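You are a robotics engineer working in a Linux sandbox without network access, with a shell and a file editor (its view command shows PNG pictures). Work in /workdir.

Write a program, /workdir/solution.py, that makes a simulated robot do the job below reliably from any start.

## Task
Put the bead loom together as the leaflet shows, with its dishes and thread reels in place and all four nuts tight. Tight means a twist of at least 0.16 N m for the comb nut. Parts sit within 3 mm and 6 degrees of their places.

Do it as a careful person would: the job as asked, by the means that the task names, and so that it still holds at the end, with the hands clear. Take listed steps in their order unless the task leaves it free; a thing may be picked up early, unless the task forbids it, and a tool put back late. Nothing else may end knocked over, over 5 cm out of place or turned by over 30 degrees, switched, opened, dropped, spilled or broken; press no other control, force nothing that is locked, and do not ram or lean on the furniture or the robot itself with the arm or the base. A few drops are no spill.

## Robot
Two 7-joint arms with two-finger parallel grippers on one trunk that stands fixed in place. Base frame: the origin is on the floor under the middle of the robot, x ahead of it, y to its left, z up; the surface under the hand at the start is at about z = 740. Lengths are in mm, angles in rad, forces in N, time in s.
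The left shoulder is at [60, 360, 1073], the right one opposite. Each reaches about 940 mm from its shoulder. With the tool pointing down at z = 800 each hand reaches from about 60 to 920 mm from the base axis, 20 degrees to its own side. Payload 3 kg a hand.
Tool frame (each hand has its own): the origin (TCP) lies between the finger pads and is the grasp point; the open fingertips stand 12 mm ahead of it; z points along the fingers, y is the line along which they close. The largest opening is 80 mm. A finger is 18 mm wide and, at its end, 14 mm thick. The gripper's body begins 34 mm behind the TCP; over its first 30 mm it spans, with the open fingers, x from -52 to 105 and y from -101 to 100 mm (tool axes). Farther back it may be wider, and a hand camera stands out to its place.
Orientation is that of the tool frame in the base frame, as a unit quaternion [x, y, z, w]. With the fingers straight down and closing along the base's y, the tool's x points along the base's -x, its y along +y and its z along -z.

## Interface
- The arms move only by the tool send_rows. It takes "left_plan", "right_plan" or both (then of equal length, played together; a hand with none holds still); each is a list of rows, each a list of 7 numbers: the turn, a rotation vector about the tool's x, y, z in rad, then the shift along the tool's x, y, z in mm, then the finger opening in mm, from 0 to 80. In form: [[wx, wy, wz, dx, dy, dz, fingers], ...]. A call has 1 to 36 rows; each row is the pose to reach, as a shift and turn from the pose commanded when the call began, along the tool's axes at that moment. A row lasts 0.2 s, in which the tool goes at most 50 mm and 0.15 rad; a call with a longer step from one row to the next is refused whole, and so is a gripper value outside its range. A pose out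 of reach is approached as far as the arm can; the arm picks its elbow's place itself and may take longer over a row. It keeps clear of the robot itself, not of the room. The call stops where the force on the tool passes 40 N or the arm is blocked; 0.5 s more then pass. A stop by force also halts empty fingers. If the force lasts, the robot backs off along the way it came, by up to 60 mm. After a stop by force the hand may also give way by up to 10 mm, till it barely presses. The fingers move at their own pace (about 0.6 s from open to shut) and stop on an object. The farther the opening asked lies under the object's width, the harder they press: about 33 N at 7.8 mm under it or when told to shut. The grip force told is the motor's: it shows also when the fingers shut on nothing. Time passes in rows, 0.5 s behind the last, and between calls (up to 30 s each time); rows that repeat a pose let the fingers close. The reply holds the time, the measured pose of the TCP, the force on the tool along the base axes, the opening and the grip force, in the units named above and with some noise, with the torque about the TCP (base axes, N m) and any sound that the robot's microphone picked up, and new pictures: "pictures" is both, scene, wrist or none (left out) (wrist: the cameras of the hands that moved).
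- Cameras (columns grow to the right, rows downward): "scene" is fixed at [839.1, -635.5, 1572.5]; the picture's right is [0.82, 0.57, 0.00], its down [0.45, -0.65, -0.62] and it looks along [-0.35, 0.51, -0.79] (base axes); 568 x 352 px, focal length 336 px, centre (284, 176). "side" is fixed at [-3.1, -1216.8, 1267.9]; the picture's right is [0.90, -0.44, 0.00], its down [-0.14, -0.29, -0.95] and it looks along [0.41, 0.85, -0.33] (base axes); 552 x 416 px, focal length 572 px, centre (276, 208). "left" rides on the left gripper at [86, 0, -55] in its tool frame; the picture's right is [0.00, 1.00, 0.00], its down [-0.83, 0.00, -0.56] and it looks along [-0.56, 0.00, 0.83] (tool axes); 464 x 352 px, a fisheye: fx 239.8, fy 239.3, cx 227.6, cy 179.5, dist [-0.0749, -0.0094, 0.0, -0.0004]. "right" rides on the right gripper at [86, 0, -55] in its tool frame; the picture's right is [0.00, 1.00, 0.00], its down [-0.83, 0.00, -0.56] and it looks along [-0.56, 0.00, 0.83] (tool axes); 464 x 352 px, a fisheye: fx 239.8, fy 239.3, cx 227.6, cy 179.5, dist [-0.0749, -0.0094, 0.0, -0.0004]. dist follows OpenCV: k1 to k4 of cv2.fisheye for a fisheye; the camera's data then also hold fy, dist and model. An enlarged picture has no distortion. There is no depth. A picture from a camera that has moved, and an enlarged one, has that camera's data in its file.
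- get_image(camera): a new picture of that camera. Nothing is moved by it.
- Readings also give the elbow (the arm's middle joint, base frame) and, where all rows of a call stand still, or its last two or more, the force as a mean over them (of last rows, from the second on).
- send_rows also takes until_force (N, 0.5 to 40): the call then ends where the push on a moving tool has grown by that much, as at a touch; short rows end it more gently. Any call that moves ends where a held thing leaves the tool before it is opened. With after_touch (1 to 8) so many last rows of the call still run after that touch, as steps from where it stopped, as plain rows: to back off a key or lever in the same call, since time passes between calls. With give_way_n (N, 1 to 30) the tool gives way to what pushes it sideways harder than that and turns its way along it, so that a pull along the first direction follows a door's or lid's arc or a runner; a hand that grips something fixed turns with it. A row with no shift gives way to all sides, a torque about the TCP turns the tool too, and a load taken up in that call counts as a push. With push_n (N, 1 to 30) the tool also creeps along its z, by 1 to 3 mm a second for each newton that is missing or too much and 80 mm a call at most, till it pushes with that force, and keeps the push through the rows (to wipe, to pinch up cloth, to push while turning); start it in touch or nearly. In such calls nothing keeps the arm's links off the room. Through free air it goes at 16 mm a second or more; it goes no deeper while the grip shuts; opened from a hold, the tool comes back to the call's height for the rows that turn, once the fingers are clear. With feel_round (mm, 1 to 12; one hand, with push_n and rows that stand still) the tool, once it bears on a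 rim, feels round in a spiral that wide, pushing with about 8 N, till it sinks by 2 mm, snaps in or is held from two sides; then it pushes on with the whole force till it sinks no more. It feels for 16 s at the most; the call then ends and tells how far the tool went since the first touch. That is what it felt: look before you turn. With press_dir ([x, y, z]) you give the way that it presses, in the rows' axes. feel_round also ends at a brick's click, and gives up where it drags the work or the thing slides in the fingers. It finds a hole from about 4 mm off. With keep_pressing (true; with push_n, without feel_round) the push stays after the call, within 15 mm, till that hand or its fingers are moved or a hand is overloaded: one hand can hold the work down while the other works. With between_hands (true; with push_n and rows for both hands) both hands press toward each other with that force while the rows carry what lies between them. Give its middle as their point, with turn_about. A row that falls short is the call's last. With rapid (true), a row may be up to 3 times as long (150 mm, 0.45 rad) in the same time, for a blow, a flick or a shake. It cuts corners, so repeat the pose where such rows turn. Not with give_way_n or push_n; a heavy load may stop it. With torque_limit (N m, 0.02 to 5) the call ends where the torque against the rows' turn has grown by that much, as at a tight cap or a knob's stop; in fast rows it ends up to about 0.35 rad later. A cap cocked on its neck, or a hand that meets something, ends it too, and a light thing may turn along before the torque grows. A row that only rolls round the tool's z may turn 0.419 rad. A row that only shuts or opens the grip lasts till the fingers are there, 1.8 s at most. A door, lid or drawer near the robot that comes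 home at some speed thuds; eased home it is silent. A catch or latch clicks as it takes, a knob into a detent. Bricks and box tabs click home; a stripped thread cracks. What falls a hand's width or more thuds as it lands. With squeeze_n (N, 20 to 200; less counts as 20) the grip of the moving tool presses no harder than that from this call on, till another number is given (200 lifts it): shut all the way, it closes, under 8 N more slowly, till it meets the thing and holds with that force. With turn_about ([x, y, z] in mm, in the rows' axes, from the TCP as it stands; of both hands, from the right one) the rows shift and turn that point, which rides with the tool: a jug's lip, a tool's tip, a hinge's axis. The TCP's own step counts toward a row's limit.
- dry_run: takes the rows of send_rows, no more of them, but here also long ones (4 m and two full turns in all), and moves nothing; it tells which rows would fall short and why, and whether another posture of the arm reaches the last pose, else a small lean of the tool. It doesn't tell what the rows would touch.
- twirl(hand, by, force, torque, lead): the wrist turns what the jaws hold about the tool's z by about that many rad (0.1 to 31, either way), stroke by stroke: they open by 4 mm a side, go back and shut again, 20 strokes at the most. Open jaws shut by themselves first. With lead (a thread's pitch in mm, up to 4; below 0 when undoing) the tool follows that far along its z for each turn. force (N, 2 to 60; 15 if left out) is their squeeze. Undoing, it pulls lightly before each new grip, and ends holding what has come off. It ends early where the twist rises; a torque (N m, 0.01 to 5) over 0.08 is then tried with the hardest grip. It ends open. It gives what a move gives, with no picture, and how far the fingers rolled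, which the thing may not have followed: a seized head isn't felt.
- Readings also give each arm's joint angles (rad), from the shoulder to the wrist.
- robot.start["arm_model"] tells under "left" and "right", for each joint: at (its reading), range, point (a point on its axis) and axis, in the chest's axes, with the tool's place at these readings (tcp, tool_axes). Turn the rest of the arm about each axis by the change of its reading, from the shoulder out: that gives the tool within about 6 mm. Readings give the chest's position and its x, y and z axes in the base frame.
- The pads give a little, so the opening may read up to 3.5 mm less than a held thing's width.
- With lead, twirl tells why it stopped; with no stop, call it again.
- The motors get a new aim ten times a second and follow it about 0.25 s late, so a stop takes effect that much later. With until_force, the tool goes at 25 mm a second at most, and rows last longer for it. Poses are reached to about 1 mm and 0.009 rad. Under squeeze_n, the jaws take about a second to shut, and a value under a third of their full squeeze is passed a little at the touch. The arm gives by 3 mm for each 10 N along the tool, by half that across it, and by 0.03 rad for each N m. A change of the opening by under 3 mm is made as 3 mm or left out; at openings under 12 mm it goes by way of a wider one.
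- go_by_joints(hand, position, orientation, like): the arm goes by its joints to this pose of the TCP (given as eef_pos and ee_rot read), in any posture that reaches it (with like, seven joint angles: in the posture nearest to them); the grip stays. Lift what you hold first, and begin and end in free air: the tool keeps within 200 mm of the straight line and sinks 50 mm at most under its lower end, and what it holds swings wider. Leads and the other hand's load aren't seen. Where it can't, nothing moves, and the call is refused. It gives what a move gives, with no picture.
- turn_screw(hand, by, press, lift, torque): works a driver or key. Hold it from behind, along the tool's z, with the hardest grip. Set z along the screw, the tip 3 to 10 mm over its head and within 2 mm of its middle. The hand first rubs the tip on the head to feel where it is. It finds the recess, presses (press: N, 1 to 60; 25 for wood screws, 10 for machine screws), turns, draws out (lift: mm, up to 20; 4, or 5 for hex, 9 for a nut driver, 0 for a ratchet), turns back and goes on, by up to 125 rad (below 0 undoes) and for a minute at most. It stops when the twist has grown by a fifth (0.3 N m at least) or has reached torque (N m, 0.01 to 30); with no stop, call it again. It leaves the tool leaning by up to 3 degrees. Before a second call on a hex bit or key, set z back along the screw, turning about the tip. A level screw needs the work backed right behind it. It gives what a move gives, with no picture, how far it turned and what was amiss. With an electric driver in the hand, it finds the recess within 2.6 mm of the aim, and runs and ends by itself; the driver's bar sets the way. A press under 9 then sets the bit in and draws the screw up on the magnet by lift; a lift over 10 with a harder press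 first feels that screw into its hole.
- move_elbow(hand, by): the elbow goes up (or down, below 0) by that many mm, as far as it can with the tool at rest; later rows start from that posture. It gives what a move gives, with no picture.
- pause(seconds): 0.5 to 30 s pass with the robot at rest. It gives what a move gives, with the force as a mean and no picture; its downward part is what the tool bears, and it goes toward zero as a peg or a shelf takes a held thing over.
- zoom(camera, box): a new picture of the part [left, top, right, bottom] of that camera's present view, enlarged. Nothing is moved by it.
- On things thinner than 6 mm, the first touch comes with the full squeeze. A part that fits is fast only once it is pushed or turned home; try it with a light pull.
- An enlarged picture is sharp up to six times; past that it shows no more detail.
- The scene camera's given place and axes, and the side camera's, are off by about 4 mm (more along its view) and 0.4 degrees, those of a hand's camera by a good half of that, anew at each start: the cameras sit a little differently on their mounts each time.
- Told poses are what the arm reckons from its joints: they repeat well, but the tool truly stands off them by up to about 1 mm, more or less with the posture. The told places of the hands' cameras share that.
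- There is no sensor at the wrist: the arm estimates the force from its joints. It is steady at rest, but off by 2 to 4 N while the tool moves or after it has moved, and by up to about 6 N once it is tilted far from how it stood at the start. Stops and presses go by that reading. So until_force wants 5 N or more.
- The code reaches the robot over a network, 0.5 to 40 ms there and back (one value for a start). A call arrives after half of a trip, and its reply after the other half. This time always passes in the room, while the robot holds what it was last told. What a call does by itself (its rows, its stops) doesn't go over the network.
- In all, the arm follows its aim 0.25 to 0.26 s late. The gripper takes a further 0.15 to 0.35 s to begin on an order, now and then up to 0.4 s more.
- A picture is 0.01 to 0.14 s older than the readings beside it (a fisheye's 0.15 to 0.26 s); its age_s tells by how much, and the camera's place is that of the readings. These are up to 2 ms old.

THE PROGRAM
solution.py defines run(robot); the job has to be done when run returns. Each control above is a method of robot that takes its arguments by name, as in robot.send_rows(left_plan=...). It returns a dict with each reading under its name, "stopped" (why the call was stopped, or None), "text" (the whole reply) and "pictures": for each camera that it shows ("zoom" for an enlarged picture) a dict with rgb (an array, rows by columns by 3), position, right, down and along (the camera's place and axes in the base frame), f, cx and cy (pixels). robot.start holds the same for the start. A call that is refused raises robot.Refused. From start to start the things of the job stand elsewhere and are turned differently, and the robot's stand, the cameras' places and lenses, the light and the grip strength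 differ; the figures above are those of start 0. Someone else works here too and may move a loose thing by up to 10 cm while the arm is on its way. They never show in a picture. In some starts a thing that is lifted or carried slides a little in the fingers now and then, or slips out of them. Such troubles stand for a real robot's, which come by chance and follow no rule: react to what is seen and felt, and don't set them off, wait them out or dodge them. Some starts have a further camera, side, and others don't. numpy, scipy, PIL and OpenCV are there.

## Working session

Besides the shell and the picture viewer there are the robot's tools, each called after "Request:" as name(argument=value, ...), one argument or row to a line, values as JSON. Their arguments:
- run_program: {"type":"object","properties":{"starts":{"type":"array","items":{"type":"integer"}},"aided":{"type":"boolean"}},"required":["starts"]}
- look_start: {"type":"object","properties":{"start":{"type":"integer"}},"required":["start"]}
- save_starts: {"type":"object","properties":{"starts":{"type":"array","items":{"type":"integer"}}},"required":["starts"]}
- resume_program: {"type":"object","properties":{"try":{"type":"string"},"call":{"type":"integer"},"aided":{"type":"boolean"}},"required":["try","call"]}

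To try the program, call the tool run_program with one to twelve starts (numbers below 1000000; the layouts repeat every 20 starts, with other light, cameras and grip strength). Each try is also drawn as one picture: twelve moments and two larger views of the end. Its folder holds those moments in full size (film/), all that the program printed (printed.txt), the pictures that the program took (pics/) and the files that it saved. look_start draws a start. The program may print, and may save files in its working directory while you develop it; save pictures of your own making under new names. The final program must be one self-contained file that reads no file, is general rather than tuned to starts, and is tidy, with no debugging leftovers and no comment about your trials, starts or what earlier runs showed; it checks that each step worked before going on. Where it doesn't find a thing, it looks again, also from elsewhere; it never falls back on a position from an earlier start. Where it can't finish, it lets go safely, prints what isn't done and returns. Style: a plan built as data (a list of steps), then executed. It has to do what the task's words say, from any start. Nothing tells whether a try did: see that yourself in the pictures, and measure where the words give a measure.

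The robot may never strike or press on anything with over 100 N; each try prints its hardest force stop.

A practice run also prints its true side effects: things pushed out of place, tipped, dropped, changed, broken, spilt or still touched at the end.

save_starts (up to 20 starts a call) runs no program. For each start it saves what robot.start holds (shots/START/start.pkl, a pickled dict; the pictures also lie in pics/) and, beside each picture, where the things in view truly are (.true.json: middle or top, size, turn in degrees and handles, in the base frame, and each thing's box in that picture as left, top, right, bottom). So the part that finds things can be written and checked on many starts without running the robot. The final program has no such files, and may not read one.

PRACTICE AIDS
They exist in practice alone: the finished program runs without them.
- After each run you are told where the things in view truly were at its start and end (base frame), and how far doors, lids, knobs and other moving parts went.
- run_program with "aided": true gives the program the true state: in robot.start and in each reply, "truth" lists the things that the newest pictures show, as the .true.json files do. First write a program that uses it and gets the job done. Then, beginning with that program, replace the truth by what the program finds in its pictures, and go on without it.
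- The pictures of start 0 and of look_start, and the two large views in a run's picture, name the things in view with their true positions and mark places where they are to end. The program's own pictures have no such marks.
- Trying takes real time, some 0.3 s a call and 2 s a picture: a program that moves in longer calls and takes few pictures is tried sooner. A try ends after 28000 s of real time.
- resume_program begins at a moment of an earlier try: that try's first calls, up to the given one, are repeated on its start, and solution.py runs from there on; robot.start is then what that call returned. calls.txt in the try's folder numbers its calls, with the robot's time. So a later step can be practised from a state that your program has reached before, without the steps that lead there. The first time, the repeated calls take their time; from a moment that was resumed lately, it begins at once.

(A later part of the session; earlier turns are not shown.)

```bash
cd /workdir && ls -la . dev dev/src runs && cat dev/src/10_head.py dev/src/20_shapes.py
```

```text
.:
total 44
drwxr-xr-x  8 agent agent 4096 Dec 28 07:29 .
drwxr-xr-x 22 root  root  4096 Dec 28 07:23 ..
drwxr-xr-x  3 agent agent 4096 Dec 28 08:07 dev
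drwxr-xr-x  2 agent agent 4096 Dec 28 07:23 pics
drwxr-xr-x  8 agent agent 4096 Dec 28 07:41 runs
drwxr-xr-x 22 agent agent 4096 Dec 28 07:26 shots
-rw-r--r--  1 agent agent 6402 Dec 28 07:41 solution.py
drwxr-xr-x  3 agent agent 4096 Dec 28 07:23 start0
-rw-r--r--  1 agent agent  681 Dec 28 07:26 tools_truth.py
drwxr-xr-x  2 agent agent 4096 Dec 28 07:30 v

dev:
total 60
drwxr-xr-x 3 agent agent 4096 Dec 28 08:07 .
drwxr-xr-x 8 agent agent 4096 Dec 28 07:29 ..
-rw-r--r-- 1 agent agent 3765 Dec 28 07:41 explib.py
-rw-r--r-- 1 agent agent 1694 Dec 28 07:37 m1.py
-rw-r--r-- 1 agent agent  419 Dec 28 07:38 m2.py
-rw-r--r-- 1 agent agent  378 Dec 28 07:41 m3.py
-rw-r--r-- 1 agent agent  513 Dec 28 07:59 m4.py
-rw-r--r-- 1 agent agent 1155 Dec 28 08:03 m5.py
-rw-r--r-- 1 agent agent 1000 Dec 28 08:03 m6.py
-rw-r--r-- 1 agent agent  515 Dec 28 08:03 m7.py
-rw-r--r-- 1 agent agent 5084 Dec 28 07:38 meas.py
-rw-r--r-- 1 agent agent  624 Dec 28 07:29 mont.py
drwxr-xr-x 2 agent agent 4096 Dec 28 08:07 src
-rw-r--r-- 1 agent agent  336 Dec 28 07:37 x_board.npy

dev/src:
total 44
drwxr-xr-x 2 agent agent 4096 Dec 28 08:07 .
drwxr-xr-x 3 agent agent 4096 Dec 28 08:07 ..
-rw-r--r-- 1 agent agent 1877 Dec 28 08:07 10_head.py
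-rw-r--r-- 1 agent agent 8839 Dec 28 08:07 20_shapes.py
-rw-r--r-- 1 agent agent 9873 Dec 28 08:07 30_vision.py
-rw-r--r-- 1 agent agent 7239 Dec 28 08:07 40_arm.py

runs:
total 32
drwxr-xr-x 8 agent agent 4096 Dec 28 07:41 .
drwxr-xr-x 8 agent agent 4096 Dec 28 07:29 ..
drwxr-xr-x 4 agent agent 4096 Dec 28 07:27 002_start0
drwxr-xr-x 4 agent agent 4096 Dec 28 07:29 003_start0
drwxr-xr-x 4 agent agent 4096 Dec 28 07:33 004_start0
drwxr-xr-x 4 agent agent 4096 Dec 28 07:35 005_start0
drwxr-xr-x 4 agent agent 4096 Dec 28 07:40 006_start0
drwxr-xr-x 4 agent agent 4096 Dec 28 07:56 007_start0
"""Put the bead loom together as its leaflet shows.

The job is the list PLAN.  For each step the part is found with a hand camera,
taken, measured again in the fingers, set into its seat under a force limit and
then checked by sight.  Lengths are mm, angles rad; poses are 4 x 4 matrices.
"""
import itertools
from dataclasses import dataclass

import cv2
import numpy as np
from scipy.spatial import ConvexHull
from scipy.spatial.transform import Rotation

# ------------------------------------------------------------------ geometry

X, Y, Z = np.eye(3)
DOWN = np.diag([-1.0, 1.0, -1.0])  # tool pointing down, its camera towards the robot
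rad = np.radians
norm = np.linalg.norm


def turn(vector):
    return cv2.Rodrigues(np.asarray(vector, float))[0]


def turn_vector(matrix):
    return Rotation.from_matrix(matrix[:3, :3]).as_rotvec()


def unit(vector):
    return vector / (norm(vector, axis=-1, keepdims=True) + 1e-12)


def swing(a, b):
    """The shortest turn that takes direction a to direction b."""
    axis = np.cross(a, b)
    if norm(axis) < 1e-9:
        return np.eye(3) if a @ b > 0 else turn(np.pi * unit(np.cross(a, [0.6, 0.8, 0.01])))
    return turn(unit(axis) * np.arctan2(norm(axis), a @ b))


def angle(a, b):
    return np.arccos(np.clip(a @ b, -1, 1))


def pose(place=(0, 0, 0), axes=np.eye(3)):
    result = np.eye(4)
    result[:3, :3], result[:3, 3] = axes, place
    return result


def invert(frame):
    return pose(-frame[:3, 3] @ frame[:3, :3], frame[:3, :3].T)


def apply(frame, points):
    return np.asarray(points, float) @ frame[:3, :3].T + frame[:3, 3]


def shifted(frame, by):
    return pose(frame[:3, 3] + by, frame[:3, :3])


def nudged(frame, change):
    """The frame shifted by change[:3] and turned by change[3:], in its parent's axes."""
    return pose(frame[:3, 3] + change[:3], turn(change[3:]) @ frame[:3, :3])


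# -------------------------------------------------------------------- shapes

def box(xs, ys, zs):
    return np.array(list(itertools.product(xs, ys, zs)), float)


def ring(radius, z, at=(0, 0), corners=36):
    a = np.linspace(0, 2 * np.pi, corners + 1)
    return np.c_[at[0] + radius * np.cos(a), at[1] + radius * np.sin(a), np.full(corners + 1, z)]


def drum(radius, zs, at=(0, 0)):
    return np.vstack([ring(radius, z, at, 12)[1:] for z in zs])


def frame_line(xs, ys, z):
    return np.array([(xs[i], ys[j], z) for i, j in ((0, 0), (1, 0), (1, 1), (0, 1), (0, 0))], float)


def prism_lines(outline, depth):
    """All edges of the closed polygon `outline` drawn out by the vector `depth`."""
    outline = np.array(outline, float)
    return [outline, outline + depth] + [np.array([p, p + depth]) for p in outline[1:]]


def along_line(line, spacing):
    """Evenly spaced points of a polyline, and its direction at each."""
    steps = np.diff(line, axis=0)
    ends = np.cumsum(norm(steps, axis=1))
    count = max(1, round(ends[-1] / spacing))
    at = (np.arange(count) + 0.5) * ends[-1] / count
    i = np.searchsorted(ends, at)
    return line[i + 1] - unit(steps[i]) * (ends[i] - at)[:, None], unit(steps[i])


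class Shape:
    """A rigid thing: convex solids for its bulk, lines and barrels for the edges a camera sees.

    A barrel is an upright cylinder (radius, (z0, z1), (x, y)), whose outline depends on the eye.
    """

    def __init__(self, solids, lines=(), barrels=(), spacing=2.5):
        self.solids = [np.asarray(s, float) for s in solids]
        self.corners = np.vstack(self.solids)
        self.radius = norm(self.corners, axis=1).max()
        faces = [np.unique(ConvexHull(s).equations.round(6), axis=0) for s in self.solids]
        self.faces = np.array([np.resize(f, (max(map(len, faces)), 4)) for f in faces])
        samples = [along_line(np.asarray(line, float), spacing) for line in lines]
        self.points = np.vstack([s[0] for s in samples] + [np.empty((0, 3))])
        self.tangents = np.vstack([s[1] for s in samples] + [np.empty((0, 3))])
        self.rungs = np.array([(*at, z, radius) for radius, (z0, z1), at in barrels
                               for z in np.arange(z0 + spacing / 2, z1, spacing)]).reshape(-1, 4)

    def hides(self, points, eye, margin=-0.25):
        """Which points (in the shape's frame) have the shape between them and the eye."""
        near = points @ self.faces[:, :, :3].reshape(-1, 3).T + self.faces[:, :, 3].ravel() - margin
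        near = near.reshape(len(points), *self.faces.shape[:2])
        drop = near - (self.faces[:, :, :3] @ eye + self.faces[:, :, 3] - margin)
        cut = near / np.where(np.abs(drop) < 1e-9, 1e-9, drop)
        enter = np.where(drop > -1e-9, cut, 0).max(2)
        leave = np.where(drop > -1e-9, 1, cut).min(2)
        return (np.maximum(enter, 0) < np.minimum(leave, 1)).any(1)

    def outline(self, eye):
        """Points and directions of the edges that face the eye, all in the shape's frame."""
        away = (eye - self.rungs[:, :3]) * [1, 1, 0]
        k = np.minimum(self.rungs[:, 3:] / (norm(away, axis=1, keepdims=True) + 1e-9), 1)
        front, side = unit(away) * k, np.cross(Z, unit(away)) * np.sqrt(1 - k * k)
        limbs = [self.rungs[:, :3] + self.rungs[:, 3:] * (front + s * side) for s in (1, -1)]
        points = np.vstack([self.points, *limbs])
        tangents = np.vstack([self.tangents, np.tile(Z, (2 * len(self.rungs), 1))])
        seen = ~self.hides(points, eye) & (np.abs((unit(eye - points) * tangents).sum(1)) < 0.96)
        return points[seen], tangents[seen]

    def skin(self, spacing):
        """Points spread over the surface, about `spacing` apart."""
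        cloud = []
        for solid in self.solids:
            for a, b, c in solid[ConvexHull(solid).simplices]:
                n = int(max(norm(a - b), norm(b - c), norm(c - a)) / spacing * 1.5) + 1
                i, j = (k.ravel() / n for k in np.mgrid[:n + 1, :n + 1])
                cloud.append((a + np.outer(i, b - a) + np.outer(j, c - a))[i + j < 1.001])
        cloud = np.vstack(cloud)
        keep = np.unique((cloud / spacing).round(), axis=0, return_index=True)[1]
        return np.vstack([self.corners, cloud[keep]])


def turned(drums, rings, spacing=2.5):
    """A part turned on a lathe, from its drums (radius, (z0, z1)) and its rings (radius, z)."""
    return Shape([drum(*d) for d in drums], [ring(*r) for r in rings],
                 [(*d, (0, 0)) for d in drums], spacing)


SIDES = (-1, 1)

# The turned parts and the comb have their origin at their middle.
DISH = turned([(22, (-11, 11))], [(22, 11), (19, 11), (22, -10)], 3.5)
REEL = turned([(13.2, (-16, -13)), (12.2, (-13, 13)), (13.2, (13, 16))],
              [(13.2, 16), (13.2, 13), (13.2, -13), (13.2, -16), (4.3, 16), (4.3, -16)])
NUT = turned([(11.7, (-3, 7)), (7.5, (-7, -3))], [(11.4, 7), (11.4, -3), (7.5, -7), (3, 7), (3, -7)], 2)
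ROLLER = turned([(12, (-35, 35)), (4, (-55, -35)), (4, (35, 55))],
                [(11.7, 35), (11.7, -35), (3.7, 55), (3.7, -55)], 3)
COMB = Shape([box((-54, 54), (-8, 8), (-6, 6)), box((-22, 22), (-3, 3), (6, 11.5))],
             prism_lines(frame_line((-54, 54), (-8, 8), -6), 12 * Z)
             + [ring(3.25, 6 * up, (42 * s, 0)) for s in SIDES for up in SIDES], spacing=3)

# The cheek's origin is the middle of its tenon's root; y runs from the slot towards the stud.
STUD_Y, STUD_TOP, SLOT_Y, SLOT_FLOOR, CHEEK_TOP, TENON = 13, 88, -17, 32, 66, 16
CHEEK_PROFILE = [(-30, 0), (-30, 48), (-23, 48), (-21.4, 46), (-21.4, 32), (-12.6, 32), (-12.6, 46), (-11, 48),
                 (-6, 48), (1, 66), (25, 66), (25, 0), (15, 0), (15, -16), (-15, -16), (-15, 0), (-30, 0)]
CHEEK = Shape([box((-6, 6), (-30, 25), (0, 32)), box((-6, 6), (-30, -21.4), (30, 48)),
               box((-6, 6), (-12.6, 25), (30, 48)), box((-6, 6), (-15, 15), (-TENON, 2)),
               np.vstack([box((-6, 6), (-6, 25), (47, 48)), box((-6, 6), (1, 25), (CHEEK_TOP,))]),
               drum(2.5, (CHEEK_TOP, STUD_TOP), (0, STUD_Y))],
              prism_lines([(-6, y, z) for y, z in CHEEK_PROFILE], 12 * X) + [ring(1.7, STUD_TOP, (0, STUD_Y))],
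              [(2.5, (CHEEK_TOP, STUD_TOP - 1), (0, STUD_Y))], 3)

# The tray's frame lies on the table under the middle of the board, x away from the robot, y to its left.
TABLE_Z, MAT, RACK_TOP, BOARD_TOP, RECESS_FLOOR, PIN_TOP = 740, 12, 32, 36, 28, 76
TRAY_X, TRAY_Y = (-200, 80), (-370, 370)
TABLE_FRONT, WALL_Y = -245, 600
MORTISE_X, MORTISE_Y, RECESS_X, PIN_X, PIN_Y = 42, 125, -22, 38, 34
RACK_X, RACK_YS, CRADLE_X, ROLLER_Y, COMB_Y = 35, (215, 315), -120, 255, 195
TRAY = Shape(
    [box(TRAY_X, TRAY_Y, (0, MAT)), box((-62, 62), (-160, 160), (MAT, BOARD_TOP))]
    + [solid * [1, s, 1] for s in SIDES for solid in
       [box((15, 55), (181, 349), (MAT, RACK_TOP)), drum(2.5, (BOARD_TOP, PIN_TOP), (PIN_X, PIN_Y))]
       + [box((x - 4, x + 4), ys, (MAT, top)) for x in (-140, -100)
          for ys, top in (((182, 208), 19), ((236, 274), 20), ((236, 242.5), 32), ((267.5, 274), 32))]],
    [frame_line((-62, 62), (-160, 160), BOARD_TOP)]
    + [ring(22.8, BOARD_TOP, (RECESS_X, PIN_Y * s)) for s in SIDES]
    + [frame_line((-6.4, 6.4), (-15.4, 15.4), BOARD_TOP) + [MORTISE_X * t, MORTISE_Y * s, 0]
       for s in SIDES for t in SIDES], spacing=4)

# The leaflet, an A3 sheet on a stand; its frame lies under the middle of its lower edge.
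SHEET = np.array([(0, -210, 2), (0, 210, 2), (148.5, 210, 259), (148.5, -210, 259), (0, -210, 2)])
LEAFLET = Shape([np.vstack([SHEET, box((0, 195), (-210, 210), (0,))])], [SHEET], spacing=10)

# The hand in its tool frame.  FINGER is the one on the +y side, with its pad at y = 0.
PAD_HALF, PAD_FROM, PAD_TO = 8.75, -5.5, 12
FINGER = Shape([box((-PAD_HALF, PAD_HALF), (0, 14.5), (PAD_FROM, PAD_TO)),
                np.vstack([box((-9.5, 9.5), (8, 15), (PAD_FROM,)), box((-10.5, 10.5), (12, 26.5), (-24, -34))])],
               [[(x * PAD_HALF, 2.5, PAD_FROM), (x * PAD_HALF, 7, PAD_FROM)] for x in SIDES]
               + [[(x * 8.0, 2, 11.1), (x * 8.0, 13.5, 11.1)] for x in SIDES]
               + [[(x * PAD_HALF, y, -4), (x * PAD_HALF, y, 9)] for x in SIDES for y in (9.5, 14.4)], spacing=1.2)
PALM = Shape([np.vstack([box((-19, 19), (-96, 96), (-34,)), box((-21, 21), (-103, 103), (-42,)),
                         box((-32, 32), (-103, 103), (-103,))]),
              box((-53, -30), (-22, 22), (-82, -39)), drum(48, (-190, -100)), box((-35, 35), (-104, 104), (-142, -103))])
LENS = Shape([box((78, 112), (-15, 15), (-82, -43)),
              np.vstack([box((30,), (-6, 6), (-97, -84)), box((86,), (-6, 6), (-77, -64))])])
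CAMERA = pose((86, 0, -55), turn(-0.5974 * Y) @ turn(Z * np.pi / 2))


def finger_frames(opening):
    return [pose(Y * s * opening / 2, np.diag([s, s, 1.0])) for s in SIDES]
```

```bash
cd /workdir && cat dev/src/30_vision.py dev/src/40_arm.py
```

```text
# -------------------------------------------------------------------- vision

class View:
    """A picture without distortion, the camera's pose, and the (shape, pose) pairs in its way."""

    def __init__(self, picture, camera, blockers=()):
        self.rgb, self.camera, self.blockers = picture["rgb"], camera, list(blockers)
        self.focal, self.centre = picture["f"], np.array([picture["cx"], picture["cy"]]) - 0.5
        self.size = np.array(self.rgb.shape[1::-1])
        self.blurred = {}

    @property
    def eye(self):
        return self.camera[:3, 3]

    def pixels(self, local):
        return self.centre + self.focal * local[..., :2] / np.maximum(local[..., 2:], 1)

    def project(self, points):
        return self.pixels(apply(invert(self.camera), points))

    def inside(self, pixels):
        return ((pixels > 3) & (pixels < self.size - 4)).all(-1)

    def blocked(self, points, others=()):
        hidden = np.zeros(len(points), bool)
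        for shape, frame in [*self.blockers, *others]:
            back = invert(frame)
            hidden |= shape.hides(apply(back, points), apply(back, self.eye))
        return hidden

    def smooth(self, level):
        """The picture blurred by 0.8 * 2 ** level pixels, on a scale that shade changes little."""
        if level not in self.blurred:
            blurred = cv2.GaussianBlur(self.rgb.astype(np.float32), (0, 0), 0.8 * 2 ** level)
            self.blurred[level] = 100 * np.log(blurred + 40)
        return self.blurred[level]

    def colours(self, points, image=None):
        pixels = self.project(points).astype(np.float32)
        return cv2.remap(self.rgb if image is None else image, pixels[..., 0], pixels[..., 1], cv2.INTER_LINEAR)

    def outline(self, shape, frame, others=()):
        """The shape's edges that this view shows when the shape is at `frame`."""
        points, tangents = shape.outline(apply(invert(frame), self.eye))
        world = apply(frame, points)
        seen = self.inside(self.project(world))
        seen[seen] = ~self.blocked(world[seen], others)
        return points[seen], tangents[seen]

    def find_edges(self, local, tangents, reach):
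        """Look across each expected edge (camera frame), up to `reach` mm, for the true one.

        Returns its pixels, its normals, the pixels per mm and how clear each edge is (0 to 1).
        """
        pixels = self.pixels(local)
        along = unit(self.pixels(local + 0.1 * tangents) - pixels)
        across = along[:, ::-1] * [-1, 1]
        scale = self.focal / local[:, 2]
        step = max(0.5, reach * scale.mean() / 14)
        level = int(np.clip(np.log2(step) + 0.7, 0, 3))
        offsets = np.arange(-16, 17) * step
        profile = 0
        for sideways in np.array([-2, -1, 0, 1, 2]) * 2 ** level:
            at = (pixels[:, None] + across[:, None] * offsets[:, None] + along[:, None] * sideways).astype(np.float32)
            profile += cv2.remap(self.smooth(level), at[..., 0], at[..., 1], cv2.INTER_LINEAR,
                                 borderMode=cv2.BORDER_REPLICATE) / 5
        slope = norm(profile[:, 2:] - profile[:, :-2], axis=2) * 2 ** level / (2 * step)
        peaks = slope[:, 1:-1] * (slope[:, 1:-1] >= np.maximum(slope[:, 2:], slope[:, :-2]))
        nearness = np.exp(-0.5 * (offsets[2:-2] / (0.6 * max(reach * scale.mean(), 2.5))) ** 2)
        best = np.argmax(np.sqrt(np.minimum(peaks, 25)) * nearness, axis=1)
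        before, top, after = (slope[np.arange(len(best)), best + i] for i in range(3))
        offset = offsets[best + 2] + step * np.clip((after - before) / np.maximum(4 * top - 2 * (before + after), 1e-6),
                                                    -0.5, 0.5)
        clarity = np.clip((peaks[np.arange(len(best)), best] - 1.2) / 2.8, 0, 1)
        return pixels + across * offset[:, None], across, scale, clarity

    def edge_maps(self, scale, cell):
        """For each of 8 directions, how clear an edge of it lies near each cell of `cell` mm."""
        level = int(np.clip(np.log2(cell * scale / 2.5) + 0.5, 0, 3))
        gx, gy = (cv2.Sobel(self.smooth(level), cv2.CV_32F, i, 1 - i, scale=2 ** level / 8) for i in (1, 0))
        xx, yy, xy = (gx * gx).sum(2), (gy * gy).sum(2), (gx * gy).sum(2)
        clarity = np.clip((np.sqrt(xx + yy) - 1.2) / 6, 0, 1) ** 0.7
        heading = 0.5 * np.arctan2(2 * xy, xx - yy)
        wide = cv2.getStructuringElement(cv2.MORPH_ELLIPSE, (2 * int(0.7 * cell * scale) + 1,) * 2)
        maps = []
        for a in np.arange(8) * np.pi / 8:
            response = cv2.dilate((clarity * np.cos(heading - a) ** 12).astype(np.float32), wide)
            maps.append(cv2.GaussianBlur(response, (0, 0), 0.5 * cell * scale))
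        return np.array(maps)


def adjust(sightings, values, spread, reaches):
    """Least-squares fit of parameters to the edges in pictures.

    A sighting is (view, shape, frame, others, placing); placing(parameters) is the shape's pose in the
    camera's frame, and frame is roughly its pose in the room, for telling what is hidden.  `spread`
    says how far each parameter is likely to be from zero.  Returns the parameters and, for each
    sighting, how well each of its edge points is borne out (0 to 1).
    """
    values, trust = np.array(values, float), 1 / np.asarray(spread, float) ** 2
    outlines = [view.outline(shape, frame, others) for view, shape, frame, others, _ in sightings]
    used = [(s[0], s[4], *o) for s, o in zip(sightings, outlines) if len(o[0])]
    if not used:
        return values, [np.empty(0) for _ in sightings]

    def find(reach):
        frames = [placing(values) for _, placing, _, _ in used]
        return [view.find_edges(apply(frame, points), tangents @ frame[:3, :3].T, reach)
                for (view, _, points, tangents), frame in zip(used, frames)]

    def misses(trial, found):
        return np.concatenate([((view.pixels(apply(placing(trial), points)) - at) * across).sum(1) / scale
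                               for (view, placing, points, _), (at, across, scale, _) in zip(used, found)])

    for reach in reaches:
        found = find(reach)
        grain = np.maximum(0.2, 0.7 / np.concatenate([f[2] for f in found]))
        clarity = np.concatenate([f[3] for f in found])
        miss = misses(values, found)
        slopes = np.stack([(misses(values + 1e-4 * e, found) - miss) / 1e-4 for e in np.eye(len(values))], axis=1)
        change = np.zeros(len(values))
        for width in (0.8, 0.5, 0.3, 0.3):
            weight = clarity / (1 + ((miss + slopes @ change) / np.maximum(width * reach, grain)) ** 2) ** 2
            weight = weight / (2 * np.maximum(grain, 0.15 * reach)) ** 2
            change = -np.linalg.solve(slopes.T @ (slopes * weight[:, None]) + np.diag(trust),
                                      slopes.T @ (weight * miss) + trust * values)
        values += change
    found = find(0.8)
    grain = np.maximum(0.35, 0.9 / np.concatenate([f[2] for f in found]))
    support = np.concatenate([f[3] for f in found]) * np.exp(-0.5 * (misses(values, found) / grain) ** 2)
    return values, np.split(support, np.cumsum([len(o[0]) for o in outlines])[:-1])


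@dataclass
class Fit:
    frame: np.ndarray
    support: np.ndarray

    @property
    def share(self):
        """The share of the expected edges that is really there."""
        return self.support.sum() / (len(self.support) + 6)

    @property
    def evidence(self):
        return (self.support - 0.4).sum() / np.sqrt(len(self.support) + 20)


def refine(shape, frame, views, others=(), spread=(5, 5, 5, 0.2, 0.2, 0.2), reaches=(2.5, 1.5, 1, 0.6), axes=np.eye(3)):
    """Fit the shape's pose to the views; `spread` is the likely error along and about `axes`."""
    def moved(change):
        return nudged(frame, np.r_[axes @ change[:3], axes @ change[3:]])

    change = np.zeros(6)
    for some in (reaches[:-2], reaches[-2:]):
        here = moved(change)
        sightings = [(v, shape, here, others, lambda c, back=invert(v.camera): back @ moved(c)) for v in views]
        if some:
            change, support = adjust(sightings, change, spread, some)
    return Fit(moved(change), np.concatenate(support))


def search(shape, views, others, frames, shifts, keep=5, cell=1.2):
    """The most promising poses among `frames`, each moved by each of `shifts`."""
    middle = np.mean([frame[:3, 3] for frame in frames], axis=0)
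    setups = []
    for view in views:
        maps = view.edge_maps(view.focal / apply(invert(view.camera), middle)[2], cell)
        moves = (view.project(middle + shifts) - view.project(middle)).round().astype(int)
        pad = np.abs(moves).max() + 1
        maps = np.pad(maps, ((0, 0), (pad, pad), (pad, pad)), constant_values=0.3)
        setups.append((view, maps, pad, moves[:, 1] * maps.shape[2] + moves[:, 0]))
    ranked = []
    for frame in frames:
        total, count = np.zeros(len(shifts)), 20
        for view, maps, pad, moves in setups:
            points, tangents = view.outline(shape, frame, others)
            pixels = view.project(apply(frame, points))
            along = view.project(apply(frame, points + 0.1 * tangents)) - pixels
            heading = (np.arctan2(along[:, 0], -along[:, 1]) * 8 / np.pi).round().astype(int) % 8
            u, v = (pixels.round().astype(int) + pad).T
            cells = (heading * maps.shape[1] + v) * maps.shape[2] + u
            total += maps.ravel()[cells[:, None] + moves].sum(0) - 0.35 * len(cells)
            count += len(cells)
        ranked.append((total.max() / np.sqrt(count), shifted(frame, shifts[total.argmax()])))
    ranked.sort(key=lambda entry: -entry[0])
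    return [frame for _, frame in ranked[:keep]]


def grid(*ranges):
    return np.array(list(itertools.product(*ranges)), float)


def span(reach, step):
    return np.arange(-round(reach / step), round(reach / step) + 1) * step


# ---------------------------------------------------------------------- arms

class Setback(Exception):
    """A step went wrong in a way that another attempt may mend."""


class Arm:
    """One arm: its readings, its moves, its camera and a model of its joints."""

    def __init__(self, robot, name):
        self.robot, self.name, self.side = robot, name, 1 if name == "left" else -1
        model = robot.start["arm_model"][name]
        chest = pose(robot.start["chest position"], np.array(robot.start["chest axes"]).T)
        self.pivots, self.axes = apply(chest, model["point"]), unit(np.array(model["axis"]) @ chest[:3, :3].T)
        self.rest_tool = chest @ pose(model["tcp"], Rotation.from_matrix(np.array(model["tool_axes"]).T).as_matrix())
        self.rest_joints, self.limits = np.array(model["at"]), np.array(model["range"])
        self.lens = robot.start["pictures"][name]
        self.mount = CAMERA
        self.read(robot.start)
        self.aim, self.grip = self.tool, 80.0  # what was last commanded
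        self.load = None  # (shape, pose in the tool frame) of what the fingers hold

    def read(self, reply):
        name = self.name
        self.tool = pose(reply[name + "_eef_pos"], Rotation.from_quat(reply[name + "_ee_rot"]).as_matrix())
        self.joints, self.force = np.array(reply[name + "_joint angles"]), np.array(reply[name + "_force"])
        self.opening = reply[name + "_gripper_width"]
        return reply

    # ---- kinematics

    def forward(self, joints):
        """The tool's pose, the joints' pivots and their axes."""
        moved, pivots, axes = np.eye(4), [], []
        for pivot, axis, change in zip(self.pivots, self.axes, joints - self.rest_joints):
            pivots.append(apply(moved, pivot))
            axes.append(moved[:3, :3] @ axis)
            spin = turn(axis * change)
            moved = moved @ pose(pivot - spin @ pivot, spin)
        return moved @ self.rest_tool, np.array(pivots), np.array(axes)

    def follow(self, joints, goal):
        """The joints nearest to `joints` that reach `goal` with room to spare, or None."""
        for _ in range(8):
            tool, pivots, axes = self.forward(joints)
            error = np.r_[(goal[:3, 3] - tool[:3, 3]) / 400, turn_vector(goal[:3, :3] @ tool[:3, :3].T)]
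            if norm(error) < 0.004:
                spare = np.minimum(joints - self.limits[:, 0], self.limits[:, 1] - joints)
                return joints if spare.min() > 0.1 and joints[3] > 0.62 else None
            slopes = np.vstack([np.cross(axes, tool[:3, 3] - pivots).T / 400, axes.T])
            joints = joints + slopes.T @ np.linalg.solve(slopes @ slopes.T + 1e-3 * np.eye(6), error)
        return None

    def heading(self, frame):
        """The tool's lean (a turn vector) and its turn about the vertical, within the wrist's range."""
        lean = swing(-Z, frame[:3, 2])
        flat = lean.T @ frame[:3, :3] @ DOWN
        away = frame[:3, 3] - self.pivots[0]
        middle = np.arctan2(away[1], away[0]) - self.side * np.pi / 4
        return turn_vector(lean), middle + (np.arctan2(flat[1, 0], flat[0, 0]) - middle + np.pi) % (2 * np.pi) - np.pi

    def line(self, start, goal, step, turn_step=0.13):
        """Poses on the straight way from start to goal; the wrist turns the way its stops allow."""
        (lean0, yaw0), (lean1, yaw1) = self.heading(start), self.heading(goal)
        if norm(turn_vector(invert(start) @ goal)) < 0.2:
            yaw1 = yaw0 + (yaw1 - yaw0 + np.pi) % (2 * np.pi) - np.pi
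        way = goal[:3, 3] - start[:3, 3]
        count = max(1, int(np.ceil(max(norm(way) / step, (norm(lean1 - lean0) + abs(yaw1 - yaw0)) / turn_step))))
        return [pose(start[:3, 3] + way * t, turn(lean0 + (lean1 - lean0) * t) @ turn(Z * (yaw0 + (yaw1 - yaw0) * t)) @ DOWN)
                for t in np.arange(1, count + 1) / count]

    # ---- moves

    def rows(self, frames):
        steps = [invert(self.aim) @ frame for frame in frames]
        return [[*map(float, turn_vector(s)), *map(float, s[:3, 3]), float(self.grip)] for s in steps]

    def send(self, frames, **options):
        """Play poses as rows.  Returns why the arm stopped early, or None."""
        for first in range(0, len(frames), 36):
            some = frames[first:first + 36]
            reply = self.read(self.robot.send_rows(**{self.name + "_plan": self.rows(some)}, **options))
            astray = norm(self.tool[:3, 3] - some[-1][:3, 3]) > 2.5 or norm(turn_vector(invert(self.tool) @ some[-1])) > 0.02
            self.aim = self.tool if reply["stopped"] or astray else some[-1]
            if reply["stopped"]:
                return reply["stopped"]
        return None

    def glide(self, goal, step=45, rest=0, **options):
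        frames = self.line(self.aim, goal, step)
        return self.send(frames + frames[-1:] * rest, **options)

    def move(self, goal, step=45, rest=0):
        """A move through free air, which must arrive."""
        stopped = self.glide(goal, step, rest)
        if stopped:
            raise Setback(f"the {self.name} arm was stopped on its way: {stopped}")

    def trim(self, goal):
        """Work off what the joints' friction leaves of the error; returns the pose commanded for it."""
        for _ in range(4):
            error = np.r_[goal[:3, 3] - self.tool[:3, 3], turn_vector(goal[:3, :3] @ self.tool[:3, :3].T)]
            if norm(error[:2]) < 0.35 and abs(error[2]) < 0.7 and norm(error[3:]) < 0.006:
                break
            self.move(nudged(self.aim, 0.7 * error), rest=1)

    def set_grip(self, opening, **options):
        self.grip = float(np.clip(opening, 0, 80))
        return self.send([self.aim], **options)

    # ---- camera

    def body(self):
        """The hand, and what it holds, as (shape, pose) pairs."""
        pieces = [(PALM, np.eye(4))] + [(FINGER, f) for f in finger_frames(self.opening)] + [self.load] * bool(self.load)
        return [(shape, self.tool @ frame) for shape, frame in pieces]

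    def fisheye(self, points):
        local = apply(invert(self.tool @ self.mount), points)
        off_axis = np.arctan2(norm(local[:, :2], axis=1), local[:, 2])
        bent = off_axis * np.polyval([*self.lens["dist"][::-1], 1], np.minimum(off_axis, 1.3) ** 2)
        return unit(local[:, :2]) * bent[:, None] * [self.lens["f"], self.lens["fy"]] + [self.lens["cx"], self.lens["cy"]]

    def look(self, points):
        """An enlarged picture that takes in these points."""
        pixels, size = self.fisheye(points), np.array(self.lens["rgb"].shape[1::-1])
        low = np.clip(pixels.min(0), 0, size - 40).astype(int)
        high = np.clip(pixels.max(0), low + 40, size).astype(int)
        reply = self.read(self.robot.zoom(camera=self.name, box=[*map(int, low), *map(int, high)]))
        picture = reply["pictures"]["zoom"]
        self.tool = pose(self.tool[:3, 3], camera_pose(picture)[:3, :3] @ CAMERA[:3, :3].T)
        view = View(picture, self.tool @ self.mount, self.body())
        view.tool = self.tool
        return view


def camera_pose(picture):
    axes = np.array([picture["right"], picture["down"], picture["along"]], float).T
    return pose(picture["position"], Rotation.from_matrix(axes).as_matrix())
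```

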